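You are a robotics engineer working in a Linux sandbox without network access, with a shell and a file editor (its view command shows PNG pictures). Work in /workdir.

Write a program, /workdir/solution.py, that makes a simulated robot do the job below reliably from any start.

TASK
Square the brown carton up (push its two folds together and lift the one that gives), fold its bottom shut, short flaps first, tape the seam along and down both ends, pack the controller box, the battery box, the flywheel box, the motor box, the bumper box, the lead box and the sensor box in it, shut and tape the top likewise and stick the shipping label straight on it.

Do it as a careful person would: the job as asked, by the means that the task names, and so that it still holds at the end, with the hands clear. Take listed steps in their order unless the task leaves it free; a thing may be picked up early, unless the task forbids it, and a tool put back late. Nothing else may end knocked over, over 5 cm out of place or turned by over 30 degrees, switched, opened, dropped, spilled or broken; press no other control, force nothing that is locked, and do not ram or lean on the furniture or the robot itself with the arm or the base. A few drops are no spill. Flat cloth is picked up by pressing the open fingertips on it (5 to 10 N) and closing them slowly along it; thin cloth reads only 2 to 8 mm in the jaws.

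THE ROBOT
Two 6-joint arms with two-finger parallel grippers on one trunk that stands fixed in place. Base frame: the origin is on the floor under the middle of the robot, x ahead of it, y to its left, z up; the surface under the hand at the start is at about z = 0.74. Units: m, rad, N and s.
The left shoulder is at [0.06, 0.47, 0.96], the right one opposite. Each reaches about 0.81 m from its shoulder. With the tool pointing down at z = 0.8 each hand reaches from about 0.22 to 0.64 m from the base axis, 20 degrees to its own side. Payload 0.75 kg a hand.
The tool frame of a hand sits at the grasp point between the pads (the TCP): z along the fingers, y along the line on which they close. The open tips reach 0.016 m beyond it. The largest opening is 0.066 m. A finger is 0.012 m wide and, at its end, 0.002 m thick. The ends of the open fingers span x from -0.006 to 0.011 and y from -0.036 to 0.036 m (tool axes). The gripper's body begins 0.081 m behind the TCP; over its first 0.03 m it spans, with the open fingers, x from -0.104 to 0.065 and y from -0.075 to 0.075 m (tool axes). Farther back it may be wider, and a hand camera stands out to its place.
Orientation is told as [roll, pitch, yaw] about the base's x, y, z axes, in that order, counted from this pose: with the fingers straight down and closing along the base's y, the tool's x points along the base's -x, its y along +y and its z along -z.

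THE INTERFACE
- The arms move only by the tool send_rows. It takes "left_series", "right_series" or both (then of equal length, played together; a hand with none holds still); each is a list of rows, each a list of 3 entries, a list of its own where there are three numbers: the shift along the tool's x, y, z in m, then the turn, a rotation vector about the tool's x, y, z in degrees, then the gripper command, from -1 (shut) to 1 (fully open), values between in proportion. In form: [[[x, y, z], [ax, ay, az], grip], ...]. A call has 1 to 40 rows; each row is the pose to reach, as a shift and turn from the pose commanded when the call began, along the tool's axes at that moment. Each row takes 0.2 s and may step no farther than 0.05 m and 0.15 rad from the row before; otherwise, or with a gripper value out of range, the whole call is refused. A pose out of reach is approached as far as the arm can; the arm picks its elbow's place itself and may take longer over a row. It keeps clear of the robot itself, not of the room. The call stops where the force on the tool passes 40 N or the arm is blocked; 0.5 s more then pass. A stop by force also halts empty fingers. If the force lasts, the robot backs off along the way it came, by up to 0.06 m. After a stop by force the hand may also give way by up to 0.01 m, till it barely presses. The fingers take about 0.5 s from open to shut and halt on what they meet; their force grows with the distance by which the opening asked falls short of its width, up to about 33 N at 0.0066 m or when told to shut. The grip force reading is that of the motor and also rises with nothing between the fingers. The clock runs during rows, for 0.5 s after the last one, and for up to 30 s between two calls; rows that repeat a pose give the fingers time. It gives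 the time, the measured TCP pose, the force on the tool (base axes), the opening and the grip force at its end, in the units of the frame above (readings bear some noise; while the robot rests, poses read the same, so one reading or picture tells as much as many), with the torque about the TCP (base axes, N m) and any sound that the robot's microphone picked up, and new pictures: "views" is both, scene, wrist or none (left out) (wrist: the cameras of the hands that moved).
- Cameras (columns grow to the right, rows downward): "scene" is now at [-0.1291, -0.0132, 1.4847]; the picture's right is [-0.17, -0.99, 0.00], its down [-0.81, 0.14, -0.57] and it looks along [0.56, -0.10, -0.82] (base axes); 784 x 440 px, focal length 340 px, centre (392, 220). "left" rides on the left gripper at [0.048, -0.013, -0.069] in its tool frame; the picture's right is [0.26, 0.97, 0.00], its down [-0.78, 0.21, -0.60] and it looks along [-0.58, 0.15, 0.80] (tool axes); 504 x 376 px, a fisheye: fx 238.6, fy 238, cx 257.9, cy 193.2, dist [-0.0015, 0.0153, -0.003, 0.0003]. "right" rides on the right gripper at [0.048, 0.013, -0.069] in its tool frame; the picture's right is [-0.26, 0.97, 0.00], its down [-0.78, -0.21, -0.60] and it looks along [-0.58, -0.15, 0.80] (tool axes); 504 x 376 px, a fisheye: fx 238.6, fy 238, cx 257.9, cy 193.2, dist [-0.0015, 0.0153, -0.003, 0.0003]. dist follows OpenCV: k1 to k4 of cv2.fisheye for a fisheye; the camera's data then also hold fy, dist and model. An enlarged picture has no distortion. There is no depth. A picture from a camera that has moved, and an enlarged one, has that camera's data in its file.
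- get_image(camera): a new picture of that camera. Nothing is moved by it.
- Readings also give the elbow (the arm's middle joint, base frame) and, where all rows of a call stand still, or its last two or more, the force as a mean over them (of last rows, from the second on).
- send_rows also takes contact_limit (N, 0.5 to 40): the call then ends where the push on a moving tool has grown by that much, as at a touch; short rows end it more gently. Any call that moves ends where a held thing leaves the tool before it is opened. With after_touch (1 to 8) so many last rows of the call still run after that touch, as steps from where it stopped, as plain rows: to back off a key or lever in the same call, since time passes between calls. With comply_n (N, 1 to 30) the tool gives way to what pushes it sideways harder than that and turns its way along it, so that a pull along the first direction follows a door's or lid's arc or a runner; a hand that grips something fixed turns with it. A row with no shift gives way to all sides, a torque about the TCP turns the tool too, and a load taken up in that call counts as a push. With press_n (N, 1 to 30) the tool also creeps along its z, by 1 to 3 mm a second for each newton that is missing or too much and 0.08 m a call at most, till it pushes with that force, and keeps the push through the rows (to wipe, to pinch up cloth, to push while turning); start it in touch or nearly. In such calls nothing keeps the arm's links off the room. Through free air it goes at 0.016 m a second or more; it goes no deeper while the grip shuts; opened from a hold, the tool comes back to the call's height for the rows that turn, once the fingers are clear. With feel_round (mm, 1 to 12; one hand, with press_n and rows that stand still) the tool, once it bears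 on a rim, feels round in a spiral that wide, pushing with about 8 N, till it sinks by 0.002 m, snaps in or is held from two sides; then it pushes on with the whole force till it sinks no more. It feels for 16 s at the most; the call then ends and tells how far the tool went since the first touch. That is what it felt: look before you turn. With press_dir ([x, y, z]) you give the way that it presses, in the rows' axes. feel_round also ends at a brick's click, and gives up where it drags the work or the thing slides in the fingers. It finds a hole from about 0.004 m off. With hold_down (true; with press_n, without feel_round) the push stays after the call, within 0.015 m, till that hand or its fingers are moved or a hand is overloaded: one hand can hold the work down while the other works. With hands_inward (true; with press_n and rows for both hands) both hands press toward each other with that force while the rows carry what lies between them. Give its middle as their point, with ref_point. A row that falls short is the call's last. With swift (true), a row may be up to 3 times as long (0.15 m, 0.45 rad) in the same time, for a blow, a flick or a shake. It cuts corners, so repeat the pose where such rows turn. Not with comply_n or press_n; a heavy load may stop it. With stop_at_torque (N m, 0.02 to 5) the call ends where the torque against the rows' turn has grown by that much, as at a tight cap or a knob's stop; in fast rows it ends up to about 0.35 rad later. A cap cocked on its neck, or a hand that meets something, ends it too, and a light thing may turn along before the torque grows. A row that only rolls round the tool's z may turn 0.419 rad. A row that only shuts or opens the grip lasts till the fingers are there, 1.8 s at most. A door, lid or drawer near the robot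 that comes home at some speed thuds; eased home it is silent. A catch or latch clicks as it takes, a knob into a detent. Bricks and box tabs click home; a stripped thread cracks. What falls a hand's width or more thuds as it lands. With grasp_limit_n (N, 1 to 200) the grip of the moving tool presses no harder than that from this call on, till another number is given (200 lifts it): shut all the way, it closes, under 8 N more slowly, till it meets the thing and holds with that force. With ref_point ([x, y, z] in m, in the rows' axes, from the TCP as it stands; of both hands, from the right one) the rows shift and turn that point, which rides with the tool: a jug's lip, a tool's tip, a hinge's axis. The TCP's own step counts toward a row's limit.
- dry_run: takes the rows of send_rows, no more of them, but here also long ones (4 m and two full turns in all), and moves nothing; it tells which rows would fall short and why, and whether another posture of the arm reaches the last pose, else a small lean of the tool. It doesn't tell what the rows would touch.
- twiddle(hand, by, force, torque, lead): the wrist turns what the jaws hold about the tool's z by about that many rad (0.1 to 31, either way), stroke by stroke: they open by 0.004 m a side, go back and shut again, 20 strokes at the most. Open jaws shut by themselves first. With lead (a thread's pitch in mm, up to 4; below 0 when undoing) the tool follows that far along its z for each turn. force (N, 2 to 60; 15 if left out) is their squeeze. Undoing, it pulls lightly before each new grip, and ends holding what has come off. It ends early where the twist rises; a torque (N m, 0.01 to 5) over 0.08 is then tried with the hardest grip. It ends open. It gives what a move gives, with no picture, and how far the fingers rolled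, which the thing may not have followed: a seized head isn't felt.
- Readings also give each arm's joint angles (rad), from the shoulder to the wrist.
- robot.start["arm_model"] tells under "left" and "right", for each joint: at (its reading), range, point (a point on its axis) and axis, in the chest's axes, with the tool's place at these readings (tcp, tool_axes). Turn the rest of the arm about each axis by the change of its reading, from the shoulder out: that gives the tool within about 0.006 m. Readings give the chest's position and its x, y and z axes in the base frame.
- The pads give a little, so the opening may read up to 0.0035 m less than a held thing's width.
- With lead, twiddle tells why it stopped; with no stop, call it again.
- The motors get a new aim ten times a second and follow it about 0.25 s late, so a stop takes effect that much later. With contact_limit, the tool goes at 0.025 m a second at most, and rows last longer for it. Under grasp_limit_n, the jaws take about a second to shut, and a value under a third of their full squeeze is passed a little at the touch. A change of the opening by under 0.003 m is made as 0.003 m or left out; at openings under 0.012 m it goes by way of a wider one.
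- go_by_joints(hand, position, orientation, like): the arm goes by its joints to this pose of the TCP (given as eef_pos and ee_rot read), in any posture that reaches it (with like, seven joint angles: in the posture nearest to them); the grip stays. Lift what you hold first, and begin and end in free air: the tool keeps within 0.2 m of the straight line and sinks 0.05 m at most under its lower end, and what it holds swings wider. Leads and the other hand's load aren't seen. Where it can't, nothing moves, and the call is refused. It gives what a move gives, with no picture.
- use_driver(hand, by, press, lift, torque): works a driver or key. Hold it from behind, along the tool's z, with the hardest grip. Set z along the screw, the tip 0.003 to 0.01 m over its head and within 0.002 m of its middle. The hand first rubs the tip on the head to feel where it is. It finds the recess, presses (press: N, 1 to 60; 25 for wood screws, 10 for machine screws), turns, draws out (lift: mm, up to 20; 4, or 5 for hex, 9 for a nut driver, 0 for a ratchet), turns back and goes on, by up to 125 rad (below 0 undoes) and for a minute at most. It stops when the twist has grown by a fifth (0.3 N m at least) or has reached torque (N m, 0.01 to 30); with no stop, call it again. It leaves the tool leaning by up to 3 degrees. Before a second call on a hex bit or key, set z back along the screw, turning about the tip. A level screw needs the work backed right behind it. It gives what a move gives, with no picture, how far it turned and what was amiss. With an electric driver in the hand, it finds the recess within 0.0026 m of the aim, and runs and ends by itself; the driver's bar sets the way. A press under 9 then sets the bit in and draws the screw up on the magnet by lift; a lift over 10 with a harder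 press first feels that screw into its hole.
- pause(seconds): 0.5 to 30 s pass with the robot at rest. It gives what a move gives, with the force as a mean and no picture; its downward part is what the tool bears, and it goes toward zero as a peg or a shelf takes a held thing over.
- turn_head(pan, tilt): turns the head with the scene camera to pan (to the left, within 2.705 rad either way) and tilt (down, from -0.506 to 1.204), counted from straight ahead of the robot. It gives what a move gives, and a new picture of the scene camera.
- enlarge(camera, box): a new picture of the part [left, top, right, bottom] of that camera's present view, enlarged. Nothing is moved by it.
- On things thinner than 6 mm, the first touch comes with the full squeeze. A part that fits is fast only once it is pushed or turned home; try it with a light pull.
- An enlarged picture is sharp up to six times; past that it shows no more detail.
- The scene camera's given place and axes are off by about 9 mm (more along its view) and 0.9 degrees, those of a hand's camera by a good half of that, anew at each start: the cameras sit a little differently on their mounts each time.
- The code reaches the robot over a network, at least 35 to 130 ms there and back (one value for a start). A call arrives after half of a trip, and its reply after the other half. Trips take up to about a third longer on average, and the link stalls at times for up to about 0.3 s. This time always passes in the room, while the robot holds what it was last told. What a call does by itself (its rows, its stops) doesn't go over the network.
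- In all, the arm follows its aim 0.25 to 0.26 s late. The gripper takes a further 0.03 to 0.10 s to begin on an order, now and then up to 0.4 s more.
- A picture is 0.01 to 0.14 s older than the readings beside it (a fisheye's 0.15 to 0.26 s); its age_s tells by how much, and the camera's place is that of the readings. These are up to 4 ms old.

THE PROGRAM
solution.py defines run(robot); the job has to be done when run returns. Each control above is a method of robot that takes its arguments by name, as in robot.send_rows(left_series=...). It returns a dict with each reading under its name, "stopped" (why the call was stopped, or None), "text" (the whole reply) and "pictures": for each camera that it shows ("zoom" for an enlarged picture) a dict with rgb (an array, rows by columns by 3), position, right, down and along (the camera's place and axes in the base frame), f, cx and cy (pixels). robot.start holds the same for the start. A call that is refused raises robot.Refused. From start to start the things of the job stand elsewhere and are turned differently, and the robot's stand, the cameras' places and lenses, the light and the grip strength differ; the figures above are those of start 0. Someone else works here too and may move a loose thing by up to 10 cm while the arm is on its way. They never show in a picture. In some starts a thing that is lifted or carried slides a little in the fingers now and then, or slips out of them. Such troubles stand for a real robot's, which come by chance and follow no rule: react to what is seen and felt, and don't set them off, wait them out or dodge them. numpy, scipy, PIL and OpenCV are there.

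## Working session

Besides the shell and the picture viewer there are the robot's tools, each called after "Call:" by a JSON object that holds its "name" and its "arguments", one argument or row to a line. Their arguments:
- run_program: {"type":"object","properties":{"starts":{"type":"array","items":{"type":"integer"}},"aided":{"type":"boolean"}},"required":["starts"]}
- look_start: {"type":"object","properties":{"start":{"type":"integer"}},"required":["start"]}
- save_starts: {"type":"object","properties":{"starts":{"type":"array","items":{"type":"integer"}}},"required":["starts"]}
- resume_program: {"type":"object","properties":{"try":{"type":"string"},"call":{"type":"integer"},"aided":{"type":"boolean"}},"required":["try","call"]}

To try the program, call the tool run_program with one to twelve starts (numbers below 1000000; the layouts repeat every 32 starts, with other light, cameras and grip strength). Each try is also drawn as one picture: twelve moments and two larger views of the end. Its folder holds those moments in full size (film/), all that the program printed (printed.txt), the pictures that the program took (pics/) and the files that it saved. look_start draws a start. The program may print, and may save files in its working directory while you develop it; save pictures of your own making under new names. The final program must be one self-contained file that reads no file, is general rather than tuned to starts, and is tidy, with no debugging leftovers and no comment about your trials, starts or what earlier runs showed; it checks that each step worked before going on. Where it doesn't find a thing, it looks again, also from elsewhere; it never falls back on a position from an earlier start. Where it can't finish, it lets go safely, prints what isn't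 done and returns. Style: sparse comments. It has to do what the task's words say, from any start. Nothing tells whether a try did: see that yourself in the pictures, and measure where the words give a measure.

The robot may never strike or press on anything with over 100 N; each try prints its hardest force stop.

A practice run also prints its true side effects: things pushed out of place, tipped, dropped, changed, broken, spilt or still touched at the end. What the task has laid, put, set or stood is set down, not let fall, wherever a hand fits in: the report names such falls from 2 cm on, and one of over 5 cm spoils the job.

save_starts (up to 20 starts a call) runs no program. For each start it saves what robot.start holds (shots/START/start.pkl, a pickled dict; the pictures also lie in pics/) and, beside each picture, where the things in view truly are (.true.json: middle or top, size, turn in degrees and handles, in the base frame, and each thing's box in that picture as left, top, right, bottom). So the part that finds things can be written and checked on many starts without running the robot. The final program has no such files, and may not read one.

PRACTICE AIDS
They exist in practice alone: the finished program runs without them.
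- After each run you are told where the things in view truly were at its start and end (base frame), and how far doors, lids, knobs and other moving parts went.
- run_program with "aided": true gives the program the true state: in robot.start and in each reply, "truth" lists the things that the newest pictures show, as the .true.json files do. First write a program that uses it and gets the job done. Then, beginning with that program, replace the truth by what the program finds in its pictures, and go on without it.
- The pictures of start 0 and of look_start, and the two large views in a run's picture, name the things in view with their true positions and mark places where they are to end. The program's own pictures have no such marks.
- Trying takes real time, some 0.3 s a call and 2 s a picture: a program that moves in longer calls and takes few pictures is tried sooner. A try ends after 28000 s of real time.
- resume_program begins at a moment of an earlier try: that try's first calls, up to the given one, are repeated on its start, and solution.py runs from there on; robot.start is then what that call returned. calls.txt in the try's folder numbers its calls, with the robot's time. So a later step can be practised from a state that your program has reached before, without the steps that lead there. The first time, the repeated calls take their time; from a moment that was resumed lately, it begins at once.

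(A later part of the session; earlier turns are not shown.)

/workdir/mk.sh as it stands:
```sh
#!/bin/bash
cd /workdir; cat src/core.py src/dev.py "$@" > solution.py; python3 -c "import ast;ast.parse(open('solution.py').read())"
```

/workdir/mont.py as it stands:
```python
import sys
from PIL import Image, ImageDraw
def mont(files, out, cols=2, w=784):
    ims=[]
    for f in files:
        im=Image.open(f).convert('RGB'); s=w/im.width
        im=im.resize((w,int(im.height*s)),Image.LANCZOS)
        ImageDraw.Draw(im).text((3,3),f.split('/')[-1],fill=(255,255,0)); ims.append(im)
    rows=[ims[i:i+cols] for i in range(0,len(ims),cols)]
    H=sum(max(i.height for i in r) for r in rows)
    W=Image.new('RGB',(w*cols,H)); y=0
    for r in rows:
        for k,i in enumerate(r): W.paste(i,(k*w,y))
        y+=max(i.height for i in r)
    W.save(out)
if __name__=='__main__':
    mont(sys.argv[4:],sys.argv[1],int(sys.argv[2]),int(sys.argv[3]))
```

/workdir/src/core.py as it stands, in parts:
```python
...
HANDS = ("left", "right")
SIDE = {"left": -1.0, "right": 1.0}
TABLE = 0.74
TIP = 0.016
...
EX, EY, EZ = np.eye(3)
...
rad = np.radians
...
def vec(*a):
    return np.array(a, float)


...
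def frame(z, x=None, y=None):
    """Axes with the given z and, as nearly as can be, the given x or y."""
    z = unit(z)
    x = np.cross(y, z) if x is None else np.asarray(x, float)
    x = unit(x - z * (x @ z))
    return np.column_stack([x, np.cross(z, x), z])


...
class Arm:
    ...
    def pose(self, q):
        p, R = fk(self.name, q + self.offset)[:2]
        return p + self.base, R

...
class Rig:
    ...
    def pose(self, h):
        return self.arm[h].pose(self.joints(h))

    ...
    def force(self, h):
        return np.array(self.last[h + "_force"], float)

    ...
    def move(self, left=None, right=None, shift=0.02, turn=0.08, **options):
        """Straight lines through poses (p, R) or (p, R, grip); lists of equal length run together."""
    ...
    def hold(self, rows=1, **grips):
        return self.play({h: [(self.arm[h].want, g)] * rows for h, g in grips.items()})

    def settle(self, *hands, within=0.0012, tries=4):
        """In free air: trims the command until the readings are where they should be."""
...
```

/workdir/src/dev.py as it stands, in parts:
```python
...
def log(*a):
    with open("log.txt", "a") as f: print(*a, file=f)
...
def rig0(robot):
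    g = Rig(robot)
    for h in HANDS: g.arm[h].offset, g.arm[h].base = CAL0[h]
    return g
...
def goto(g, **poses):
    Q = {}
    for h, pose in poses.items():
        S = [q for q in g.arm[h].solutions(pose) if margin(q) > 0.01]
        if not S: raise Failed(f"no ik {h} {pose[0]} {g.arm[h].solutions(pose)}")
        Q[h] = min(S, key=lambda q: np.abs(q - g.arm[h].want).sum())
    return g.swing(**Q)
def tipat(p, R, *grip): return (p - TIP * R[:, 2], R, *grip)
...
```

View /workdir/pics/m.png

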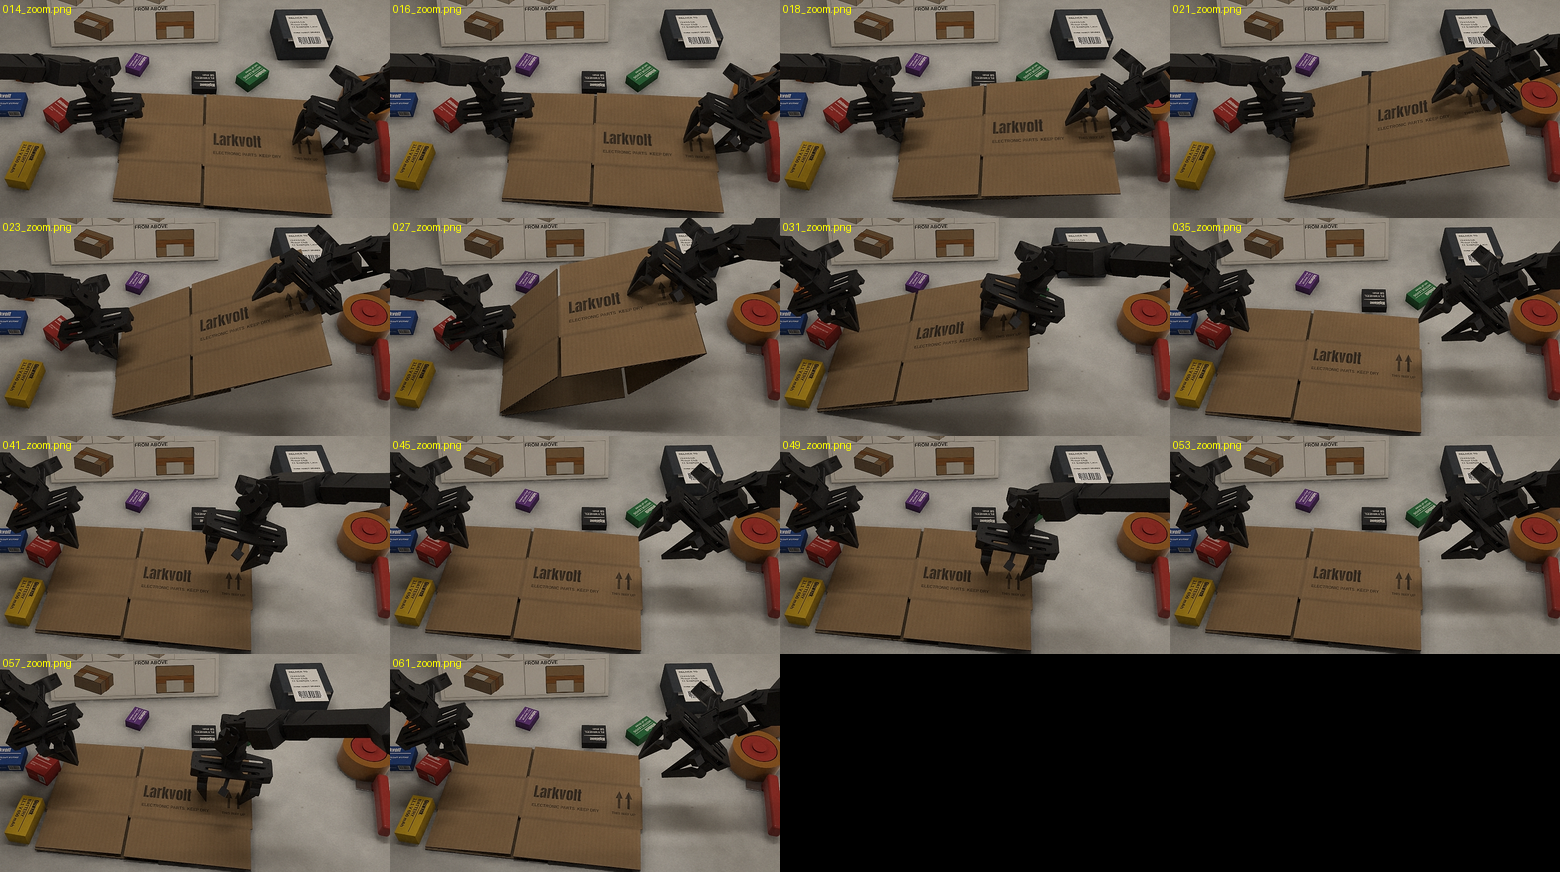

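```bash
cd /workdir
cat > exp/e7.py <<'E'
def run(robot):
    g = rig0(robot)
    g.last = robot.turn_head(pan=0, tilt=0.85)
    def T(n): return [t for t in g.last["truth"] if t["name"] == "brown carton " + n][0]
    def tool(h, lean):
        z = -EZ * np.cos(lean) - SIDE[h] * u * np.sin(lean)
        return frame(z, x=-v)
    g.hold(left=-1, right=-1); first = True
    for ll, lr, lift in [(30, 0, 0), (30, 0, 0.4), (20, 20, 0), (20, 20, 0.4), (5, 0, 0.4), (30, 10, 0.2), (30, -10, 0.4), (30, 0, 1.0)]:
        t = T("inside"); a = rad(t["yaw"]); u = vec(np.cos(a), np.sin(a), 0); v = vec(-u[1], u[0], 0)
        o = vec(*t["top"][:2], TABLE) + 0.045 * v - 0.12 * u
        L = tool("left", rad(ll)); Rr = tool("right", rad(lr))
        up = dict(left=tipat(o - 0.012 * u + 0.03 * EZ, L), right=tipat(o + 0.428 * u + 0.03 * EZ, Rr))
        if first: goto(g, **up); first = False
        else: g.move(**up)
        g.move(left=tipat(o - 0.012 * u + 0.004 * EZ, L), right=tipat(o + 0.428 * u + 0.006 * EZ, Rr), shift=0.01)
        g.settle(*HANDS)
        out = []
        for d in np.arange(0.002, 0.045, 0.005):
            ok = g.move(left=tipat(o + (d / 2 - 0.004) * u - 0.003 * EZ, L), right=tipat(o + (0.416 - d / 2) * u + (0.003 + lift * d) * EZ, Rr), shift=0.003)
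            al = T("left wall")["now"]
            out.append(f"{g.force('left')[1]:.0f}/{al:.1f}/{T('back wall')['pivot'][2]*1000-750:.0f}")
            if al > 7 or not ok: break
        log(ll, lr, lift, " ".join(out))
        g.move(left=tipat(o - 0.012 * u + 0.0 * EZ, L), right=tipat(o + 0.428 * u + 0.004 * EZ, Rr), shift=0.004)
        g.move(**up)
E
./mk.sh exp/e7.py
```

```text
(no output)
```

Call:
{"name": "run_program", "arguments": {
  "starts": [0],
  "aided": true
}}

```text
start 0: the program ran to its end; ended at 145 s after 136 calls; force stops 0; side effects: sp carton is still touched; picture: runs/009_start0/film.png
truly, at the start (base frame, m): controller box middle [0.504, 0.351, 0.752], turned -90.0 degrees; brown carton inside top [0.357, -0.026, 0.828], turned -94.0 degrees; battery box middle [0.346, 0.275, 0.756], turned 169.0 degrees; flywheel box middle [0.573, -0.086, 0.75], turned 89.0 degrees; motor box middle [0.469, 0.225, 0.759], turned -131.0 degrees; bumper box middle [0.613, 0.326, 0.754], turned -10.0 degrees; lead box middle [0.589, -0.2, 0.753], turned 131.0 degrees; sensor box middle [0.63, 0.07, 0.751], turned 156.0 degrees; shipping label middle [0.682, -0.331, 0.815], turned -88.0 degrees; brown carton front bottom flap middle [0.308, -0.022, 0.742], turned to 0.0 degrees (shut 90.0, open 0.0); brown carton back bottom flap middle [0.295, -0.191, 0.752], turned to 0.0 degrees (shut 90.0, open 0.0); brown carton left bottom flap middle [0.315, 0.013, 0.749], turned to 0.0 degrees (shut 90.0, open 0.0); brown carton back wall middle [0.388, -0.199, 0.752], turned to 178.0 degrees (shut 90.0, open 0.0); brown carton left wall middle [0.404, 0.006, 0.749], turned to 2.0 degrees (shut 90.0, open 0.0); brown carton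 left top flap middle [0.494, -0.001, 0.749], turned to 0.0 degrees (shut 90.0, open 0.0); brown carton front top flap middle [0.495, -0.037, 0.742], turned to 0.0 degrees (shut 90.0, open 0.0)
truly, at the end (base frame, m): controller box middle [0.504, 0.351, 0.752], turned -90.0 degrees; brown carton inside top [0.35, 0.013, 0.848], turned -94.0 degrees; battery box middle [0.346, 0.275, 0.756], turned 169.0 degrees; flywheel box middle [0.573, -0.086, 0.75], turned 89.0 degrees; motor box middle [0.469, 0.225, 0.759], turned -131.0 degrees; bumper box middle [0.613, 0.326, 0.754], turned -10.0 degrees; lead box middle [0.589, -0.2, 0.753], turned 131.0 degrees; sensor box middle [0.63, 0.07, 0.751], turned 156.0 degrees; shipping label middle [0.682, -0.331, 0.815], turned -88.0 degrees; brown carton left wall middle [0.396, 0.051, 0.77], turned to 2.0 degrees (shut 90.0, open 0.0); brown carton right wall middle [0.38, -0.188, 0.747], turned to 2.0 degrees (shut 90.0, open 0.0); brown carton left top flap middle [0.485, 0.045, 0.768], turned to -0.5 degrees (shut 90.0, open 0.0); brown carton left bottom flap middle [0.306, 0.057, 0.772], turned to 0.0 degrees (shut 90.0, open 0.0); brown carton right bottom flap middle [0.29, -0.182, 0.749], turned to 0.1 degrees (shut 90.0, open 0.0); brown carton back wall middle [0.382, -0.153, 0.757], turned to 178.0 degrees (shut 90.0, open 0.0); brown carton front top flap middle [0.487, 0.011, 0.759], turned to 0.9 degrees (shut 90.0, open 0.0)
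truly, parts that move: brown carton front bottom flap turns from 90 (shut) to 0 (open) degrees: 0 at the start, 0 to 0.3 on the way, 0.2 at the end; brown carton back bottom flap turns from 90 (shut) to 0 (open) degrees: 0 at the start, 0 to 0.1 on the way, 0.1 at the end; brown carton left bottom flap turns from 90 (shut) to 0 (open) degrees: 0 at the start, 0 to 0 on the way, 0 at the end; brown carton back wall turns from 90 (shut) to 0 (open) degrees: 178 at the start, 166.4 to 178 on the way, 178 at the end; brown carton left wall turns from 90 (shut) to 0 (open) degrees: 2 at the start, 2 to 13.6 on the way, 2 at the end; brown carton left top flap turns from 90 (shut) to 0 (open) degrees: 0 at the start, -0.6 to 0 on the way, -0.5 at the end; brown carton front top flap turns from 90 (shut) to 0 (open) degrees: 0 at the start, 0 to 0.9 on the way, 0.9 at the end; brown carton back top flap turns from 90 (shut) to 0 (open) degrees: 0 at the start, -0.5 to 0 on the way, -0.5 at the end
```

```bash
cd /workdir; cat $(ls -dt runs/* | head -1)/log.txt
```

```text
30 0 0 4/2.0/-1 8/2.0/-1 11/2.0/-2 11/2.0/-2 14/2.0/-2 19/2.0/-2 21/2.0/-2 24/2.0/-2 26/2.0/-2
30 0 0.4 4/2.0/-1 7/2.0/0 7/2.0/0 9/2.0/1 12/2.0/2 15/2.0/3 17/2.0/5 21/2.0/6 22/2.0/7
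20 20 0 3/2.0/0 3/2.0/0 6/2.0/0 10/2.0/0 11/2.0/0 14/2.0/0 18/2.0/0 19/2.0/0 23/2.0/0
20 20 0.4 4/2.0/0 4/2.0/0 4/2.0/0 8/2.0/0 9/2.0/1 12/2.0/3 16/2.0/4 20/2.0/6 21/2.0/7
5 0 0.4 2/2.0/0 4/2.0/0 6/2.0/1 8/2.0/1 10/2.0/3 13/2.0/4 15/2.0/5 17/2.0/6 20/2.0/8
30 10 0.2 3/2.0/0 6/2.0/0 10/2.0/0 10/2.0/1 14/2.0/1 15/2.0/2 20/2.0/2 21/2.0/3 22/3.1/3
30 -10 0.4 3/2.0/0 4/2.0/0 6/2.0/0 8/2.0/1 10/2.0/3 14/2.0/5 15/2.0/6 17/2.0/7 19/2.0/8
30 0 1.0 2/2.0/0 5/2.0/2 9/2.0/6 8/2.0/11 11/2.0/14 13/2.0/19 15/2.0/24 18/2.0/28 20/13.6/34
```

```bash
cd /workdir; cat > exp/e7.py <<'E'
def run(robot):
    g = rig0(robot)
    g.last = robot.turn_head(pan=0, tilt=0.85)
    def T(n): return [t for t in g.last["truth"] if t["name"] == "brown carton " + n][0]
    def tool(h, lean):
        z = -EZ * np.cos(lean) - SIDE[h] * u * np.sin(lean)
        return frame(z, x=-v)
    g.hold(left=-1, right=-1); first = True
    for ll, lr, tilt in [(30, 0, 2), (30, 0, 5), (30, 0, 10), (20, 20, 3), (20, 20, 10), (10, 0, 5), (20, 10, 5), (30, 15, 5), (30, -15, 5), (10, 20, 5), (20,5,10)]:
        t = T("inside"); a = rad(t["yaw"]); u = vec(np.cos(a), np.sin(a), 0); v = vec(-u[1], u[0], 0)
        o = vec(*t["top"][:2], TABLE) + 0.045 * v - 0.12 * u
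        o = o + u * ((vec(0.402, -0.029, 0) - 0.12 * u - o) @ u) * 0
        L = tool("left", rad(ll)); Rr = tool("right", rad(lr))
        up = dict(left=tipat(o - 0.012 * u + 0.03 * EZ, L), right=tipat(o + 0.428 * u + 0.03 * EZ, Rr))
        if first: goto(g, **up); first = False
        else: g.move(**up)
        g.move(left=tipat(o - 0.012 * u + 0.004 * EZ, L), right=tipat(o + 0.428 * u + 0.004 * EZ, Rr), shift=0.01)
        g.settle(*HANDS)
        def go(d, tl):
            e = u * np.cos(rad(tl)) + EZ * np.sin(rad(tl))
            return g.move(left=tipat(o + (d * 0.55 - 0.004) * u - 0.003 * EZ, L), right=tipat(o + (0.416 - d * 0.45) * e + 0.0 * EZ, Rr), shift=0.004)
        go(0.012, 0); go(0.016, tilt)
        out = []
        for d in np.arange(0.021, 0.07, 0.005):
            ok = go(d, tilt)
            al = T("left wall")["now"]
            out.append(f"{g.force('left')[1]:.0f}/{al:.1f}/{T('back wall')['pivot'][2]*1000-750:.0f}")
            if al > 4 or not ok or g.force('left')[1] > 32: break
        log(ll, lr, tilt, " ".join(out))
        go(0.016, tilt); go(0.016, 0); go(-0.01, 0)
        g.move(**up)
E
./mk.sh exp/e7.py
```

```text
(no output)
```

Call:
{"name": "run_program", "arguments": {
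  "starts": [0],
  "aided": true
}}

```text
start 0: the program ran to its end; ended at 245 s after 211 calls; force stops 6, the hardest at 41 N; side effects: none; picture: runs/010_start0/film.png
truly, at the start (base frame, m): controller box middle [0.504, 0.351, 0.752], turned -90.0 degrees; brown carton inside top [0.357, -0.026, 0.828], turned -94.0 degrees; battery box middle [0.346, 0.275, 0.756], turned 169.0 degrees; flywheel box middle [0.573, -0.086, 0.75], turned 89.0 degrees; motor box middle [0.469, 0.225, 0.759], turned -131.0 degrees; bumper box middle [0.613, 0.326, 0.754], turned -10.0 degrees; lead box middle [0.589, -0.2, 0.753], turned 131.0 degrees; sensor box middle [0.63, 0.07, 0.751], turned 156.0 degrees; shipping label middle [0.682, -0.331, 0.815], turned -88.0 degrees; brown carton front bottom flap middle [0.308, -0.022, 0.742], turned to 0.0 degrees (shut 90.0, open 0.0); brown carton back bottom flap middle [0.295, -0.191, 0.752], turned to 0.0 degrees (shut 90.0, open 0.0); brown carton left bottom flap middle [0.315, 0.013, 0.749], turned to 0.0 degrees (shut 90.0, open 0.0); brown carton back wall middle [0.388, -0.199, 0.752], turned to 178.0 degrees (shut 90.0, open 0.0); brown carton left wall middle [0.404, 0.006, 0.749], turned to 2.0 degrees (shut 90.0, open 0.0); brown carton left top flap middle [0.494, -0.001, 0.749], turned to 0.0 degrees (shut 90.0, open 0.0); brown carton front top flap middle [0.495, -0.037, 0.742], turned to 0.0 degrees (shut 90.0, open 0.0)
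truly, at the end (base frame, m): controller box middle [0.504, 0.351, 0.752], turned -90.0 degrees; brown carton inside top [0.378, -0.088, 0.828], turned -94.0 degrees; battery box middle [0.346, 0.275, 0.756], turned 169.0 degrees; flywheel box middle [0.597, -0.095, 0.75], turned 84.0 degrees; motor box middle [0.469, 0.225, 0.759], turned -131.0 degrees; bumper box middle [0.613, 0.326, 0.754], turned -10.0 degrees; lead box middle [0.597, -0.202, 0.753], turned 129.0 degrees; sensor box middle [0.63, 0.07, 0.751], turned 156.0 degrees; shipping label middle [0.682, -0.331, 0.815], turned -88.0 degrees; red tape gun middle [0.461, -0.441, 0.769], turned -12.0 degrees; brown carton back wall middle [0.41, -0.261, 0.752], turned to 178.0 degrees (shut 90.0, open 0.0); brown carton right bottom flap middle [0.318, -0.289, 0.745], turned to 0.2 degrees (shut 90.0, open 0.0); brown carton left wall middle [0.425, -0.057, 0.749], turned to 2.0 degrees (shut 90.0, open 0.0); brown carton left bottom flap middle [0.336, -0.05, 0.749], turned to -0.1 degrees (shut 90.0, open 0.0); brown carton back bottom flap middle [0.316, -0.254, 0.751], turned to 0.2 degrees (shut 90.0, open 0.0); brown carton back top flap middle [0.504, -0.268, 0.752], turned to -0.0 degrees (shut 90.0, open 0.0)
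truly, parts that move: brown carton front bottom flap turns from 90 (shut) to 0 (open) degrees: 0 at the start, 0 to 1.5 on the way, 0.3 at the end; brown carton back bottom flap turns from 90 (shut) to 0 (open) degrees: 0 at the start, -1.4 to 0.2 on the way, 0.2 at the end; brown carton left bottom flap turns from 90 (shut) to 0 (open) degrees: 0 at the start, -2.6 to 0 on the way, -0.1 at the end; brown carton back wall turns from 90 (shut) to 0 (open) degrees: 178 at the start, 167.8 to 178 on the way, 178 at the end; brown carton left wall turns from 90 (shut) to 0 (open) degrees: 2 at the start, 2 to 12.2 on the way, 2 at the end; brown carton left top flap turns from 90 (shut) to 0 (open) degrees: 0 at the start, -2.9 to 0.1 on the way, -0.2 at the end; brown carton front top flap turns from 90 (shut) to 0 (open) degrees: 0 at the start, 0 to 3 on the way, 0.7 at the end; brown carton back top flap turns from 90 (shut) to 0 (open) degrees: 0 at the start, -0.3 to 0.3 on the way, -0 at the end
```

```bash
cd /workdir; cat $(ls -dt runs/* | head -1)/log.txt
```

```text
30 0 2 16/2.0/10 19/2.0/11 21/2.0/9 23/2.0/8 24/2.0/7 26/2.0/7 29/2.0/7 32/2.0/6 1/2.0/6
30 0 5 19/2.0/32 21/2.0/32 22/2.0/30 28/2.0/29 31/2.0/29 2/2.0/27
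30 0 10 11/2.0/69 14/2.0/69 16/2.0/67 20/2.0/66 23/2.0/66 25/2.0/65 27/2.0/65 32/2.0/64 31/2.0/63 2/2.0/62
20 20 3 15/2.0/19 17/2.0/19 23/2.0/18 25/2.0/18 27/2.0/18 31/2.0/16 33/7.6/16
20 20 10 16/2.0/69 19/2.0/69 24/2.0/69 25/2.0/68 30/2.0/67 31/2.0/67 2/2.0/65
10 0 5 12/2.0/33 16/2.0/33 19/2.0/33 20/2.0/33 23/2.0/32 26/2.0/32 28/2.0/31 30/2.0/31 33/2.0/30
20 10 5 15/2.0/32 16/2.0/31 22/2.0/32 24/2.0/32 26/2.1/32 30/2.1/31 33/2.1/30
30 15 5 11/2.0/32 14/2.0/32 17/2.0/33 19/2.0/33 21/2.0/30 25/2.2/30 26/12.2/30
30 -15 5 14/2.2/30 17/2.6/31 20/2.6/29 22/4.5/29
10 20 5 15/2.0/33 18/2.0/32 21/2.0/32 24/2.0/32 25/2.0/32 29/2.0/31 32/2.1/30 2/2.0/28
20 5 10 16/2.0/68 18/2.0/68 20/2.0/68 24/2.0/67 28/2.0/67 30/2.0/66 -0/2.0/26
```

```bash
cd /workdir
cat > exp/e7.py <<'E'
def run(robot):
    g = rig0(robot)
    g.last = robot.turn_head(pan=0, tilt=0.85)
    def T(n): return [t for t in g.last["truth"] if t["name"] == "brown carton " + n][0]
    def tool(h, lean, pl):
        z = -EZ * np.cos(lean) - SIDE[h] * u * np.sin(lean)
        return frame(z, x=-v) if pl == "y" else frame(z, x=-SIDE[h] * u)
    g.hold(left=-1, right=-1)
    for pl, ll, zl, pr, lr, zr, tilt in [("y", 38, -3, "y", -15, 2, 3), ("y", 38, -3, "y", 0, 2, 3), ("y", 30, 3, "y", -10, 2, 3), ("y", 30, 3, "y", 30, 9, 2),  ("y", 30, -3, "y", 30, 9, 2),
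            ("x", 28, 0, "y", -15, 2, 3), ("x", 28, 0, "y", 0, 2, 3), ("x", 28, 0, "x", 28, 7, 2), ("x", 22, 0, "x", 22, 7, 2), ("x", 28, 0, "x", -10, 2, 3)]:
        t = T("inside"); a = rad(t["yaw"]); u = vec(np.cos(a), np.sin(a), 0); v = vec(-u[1], u[0], 0)
        o = vec(*t["top"][:2], TABLE) + 0.045 * v - 0.12 * u
        L = tool("left", rad(ll), pl); Rr = tool("right", rad(lr), pr)
        up = dict(left=tipat(o - 0.014 * u + 0.05 * EZ, L), right=tipat(o + 0.428 * u + 0.05 * EZ, Rr))
        goto(g, **up)
        g.move(left=tipat(o - 0.014 * u + 0.007 * EZ, L), right=tipat(o + 0.428 * u + max(zr, 4) * 0.001 * EZ, Rr), shift=0.01)
        g.settle(*HANDS)
        def go(d, tl):
            e = u * np.cos(rad(tl)) + EZ * np.sin(rad(tl))
            return g.move(left=tipat(o + (d * 0.5 - 0.004) * u + zl * 0.001 * EZ, L), right=tipat(o + (0.416 - d * 0.5) * e + zr * 0.001 * EZ, Rr), shift=0.004)
        go(-0.012, 0); go(0.008, 0); go(0.012, tilt)
        out = []
        for d in np.arange(0.012, 0.07, 0.006):
            ok = go(d, tilt)
            al = T("left wall")["now"]
            out.append(f"{g.force('left')[1]:.0f}/{al:.1f}/{T('back wall')['pivot'][2]*1000-750:.0f}")
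            if al > 4 or not ok or g.force('left')[1] > 25: break
        log(pl, ll, zl, pr, lr, zr, tilt, " ".join(out), (g.pose("left")[0] + TIP * g.pose("left")[1][:, 2])[2].round(4))
        go(0.012, tilt); go(0.008, 0); go(-0.02, 0)
        g.move(**up)
E
./mk.sh exp/e7.py
```

```text
(no output)
```

Call:
{"name": "run_program", "arguments": {
  "starts": [0],
  "aided": true
}}

```text
start 0: the program ran to its end; ended at 204 s after 178 calls; force stops 1, the hardest at 40 N; side effects: none; picture: runs/011_start0/film.png
truly, at the start (base frame, m): controller box middle [0.504, 0.351, 0.752], turned -90.0 degrees; brown carton inside top [0.357, -0.026, 0.828], turned -94.0 degrees; battery box middle [0.346, 0.275, 0.756], turned 169.0 degrees; flywheel box middle [0.573, -0.086, 0.75], turned 89.0 degrees; motor box middle [0.469, 0.225, 0.759], turned -131.0 degrees; bumper box middle [0.613, 0.326, 0.754], turned -10.0 degrees; lead box middle [0.589, -0.2, 0.753], turned 131.0 degrees; sensor box middle [0.63, 0.07, 0.751], turned 156.0 degrees; shipping label middle [0.682, -0.331, 0.815], turned -88.0 degrees; brown carton front bottom flap middle [0.308, -0.022, 0.742], turned to 0.0 degrees (shut 90.0, open 0.0); brown carton back bottom flap middle [0.295, -0.191, 0.752], turned to 0.0 degrees (shut 90.0, open 0.0); brown carton left bottom flap middle [0.315, 0.013, 0.749], turned to 0.0 degrees (shut 90.0, open 0.0); brown carton back wall middle [0.388, -0.199, 0.752], turned to 178.0 degrees (shut 90.0, open 0.0); brown carton left wall middle [0.404, 0.006, 0.749], turned to 2.0 degrees (shut 90.0, open 0.0); brown carton left top flap middle [0.494, -0.001, 0.749], turned to 0.0 degrees (shut 90.0, open 0.0); brown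 carton front top flap middle [0.495, -0.037, 0.742], turned to 0.0 degrees (shut 90.0, open 0.0)
truly, at the end (base frame, m): controller box middle [0.504, 0.351, 0.752], turned -90.0 degrees; brown carton inside top [0.34, -0.123, 0.828], turned -89.0 degrees; battery box middle [0.346, 0.275, 0.756], turned 169.0 degrees; flywheel box middle [0.575, -0.087, 0.75], turned 87.0 degrees; motor box middle [0.47, 0.227, 0.759], turned -132.0 degrees; bumper box middle [0.613, 0.326, 0.754], turned -10.0 degrees; lead box middle [0.589, -0.2, 0.753], turned 131.0 degrees; sensor box middle [0.63, 0.07, 0.751], turned 156.0 degrees; shipping label middle [0.682, -0.331, 0.815], turned -88.0 degrees; red tape gun middle [0.457, -0.477, 0.769], turned 6.0 degrees; brown carton left wall middle [0.384, -0.087, 0.749], turned to 2.0 degrees (shut 90.0, open 0.0); brown carton back wall middle [0.389, -0.292, 0.752], turned to 178.0 degrees (shut 90.0, open 0.0); brown carton left bottom flap middle [0.294, -0.089, 0.749], turned to 0.0 degrees (shut 90.0, open 0.0); brown carton left top flap middle [0.474, -0.085, 0.749], turned to 0.0 degrees (shut 90.0, open 0.0); brown carton back bottom flap middle [0.295, -0.294, 0.751], turned to 0.1 degrees (shut 90.0, open 0.0); brown carton back top flap middle [0.483, -0.29, 0.751], turned to 0.1 degrees (shut 90.0, open 0.0)
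truly, parts that move: brown carton front bottom flap turns from 90 (shut) to 0 (open) degrees: 0 at the start, 0 to 0 on the way, 0 at the end; brown carton back bottom flap turns from 90 (shut) to 0 (open) degrees: 0 at the start, 0 to 0.1 on the way, 0.1 at the end; brown carton left bottom flap turns from 90 (shut) to 0 (open) degrees: 0 at the start, 0 to 0 on the way, 0 at the end; brown carton back wall turns from 90 (shut) to 0 (open) degrees: 178 at the start, 170.6 to 178 on the way, 178 at the end; brown carton left wall turns from 90 (shut) to 0 (open) degrees: 2 at the start, 2 to 9.4 on the way, 2 at the end; brown carton left top flap turns from 90 (shut) to 0 (open) degrees: 0 at the start, 0 to 0 on the way, 0 at the end; brown carton front top flap turns from 90 (shut) to 0 (open) degrees: 0 at the start, 0 to 0.1 on the way, 0.1 at the end; brown carton back top flap turns from 90 (shut) to 0 (open) degrees: 0 at the start, 0 to 0.1 on the way, 0.1 at the end
```

```bash
cd /workdir; cat $(ls -dt runs/* | head -1)/log.txt
```

```text
y 38 -3 y -15 2 3 7/2.0/-3 9/2.0/-3 4/2.0/-3 4/2.0/-3 8/2.0/-3 8/2.0/-3 9/2.0/-3 8/2.0/-3 8/2.0/-3 8/2.0/-3 0.7407
y 38 -3 y 0 2 3 7/2.0/18 9/2.0/20 13/2.0/19 16/8.0/17 0.7425
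y 30 3 y -10 2 3 7/2.0/18 11/2.0/19 14/2.0/20 18/2.0/18 21/8.3/18 0.7428
y 30 3 y 30 9 2 3/2.0/0 3/2.0/0 4/2.0/0 4/2.0/0 4/2.0/0 3/2.0/0 4/2.0/0 5/2.0/0 5/2.0/0 3/2.0/0 0.7423
y 30 -3 y 30 9 2 7/2.0/0 9/2.0/0 9/2.0/0 10/2.0/0 11/2.0/0 11/2.0/0 11/2.0/0 6/2.0/0 6/2.0/0 11/2.0/0 0.7398
x 28 0 y -15 2 3 16/2.0/21 19/2.0/21 26/2.0/22 0.7436
x 28 0 y 0 2 3 14/2.0/20 18/5.7/20 0.7412
x 28 0 x 28 7 2 13/2.0/6 18/2.0/7 20/4.9/7 0.7412
x 22 0 x 22 7 2 12/2.0/10 17/2.0/10 22/2.0/10 26/2.0/10 0.7441
x 28 0 x -10 2 3 16/8.2/18 0.7415
```

```bash
cd /workdir && ls && ls exp src runs | head -80 && cat mk.sh show.sh
```

```text
an1.py
an2.py
an3.py
exp
mk.sh
mont.py
pics
runs
shots
show.sh
solution.py
src
start0
tools.py
exp:
e1.py
e2.py
e3.py
e4.py
e5.py
e6.py
e7.py

runs:
002_start0
003_start0
004_start0
005_start0
006_start0
006_start3
006_start7
007_start0
008_start0
009_start0
010_start0
011_start0

src:
base0.py
core.py
dev.py
#!/bin/bash
cd /workdir; cat src/core.py src/dev.py "$@" > solution.py; python3 -c "import ast;ast.parse(open('solution.py').read())"
#!/bin/bash
# show.sh [cols w] : montage of the zooms of the last run + log
cd /workdir; R=${RUN:-$(ls -dt runs/* | head -1)}; echo $R; cat $R/log.txt 2>/dev/null | cut -c1-220 | tail -${N:-60}; python3 mont.py pics/m.png ${1:-3} ${2:-520} $(ls $R/pics/*.png | grep -v '/000_' | grep -v scene | tail -${M:-12})
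```

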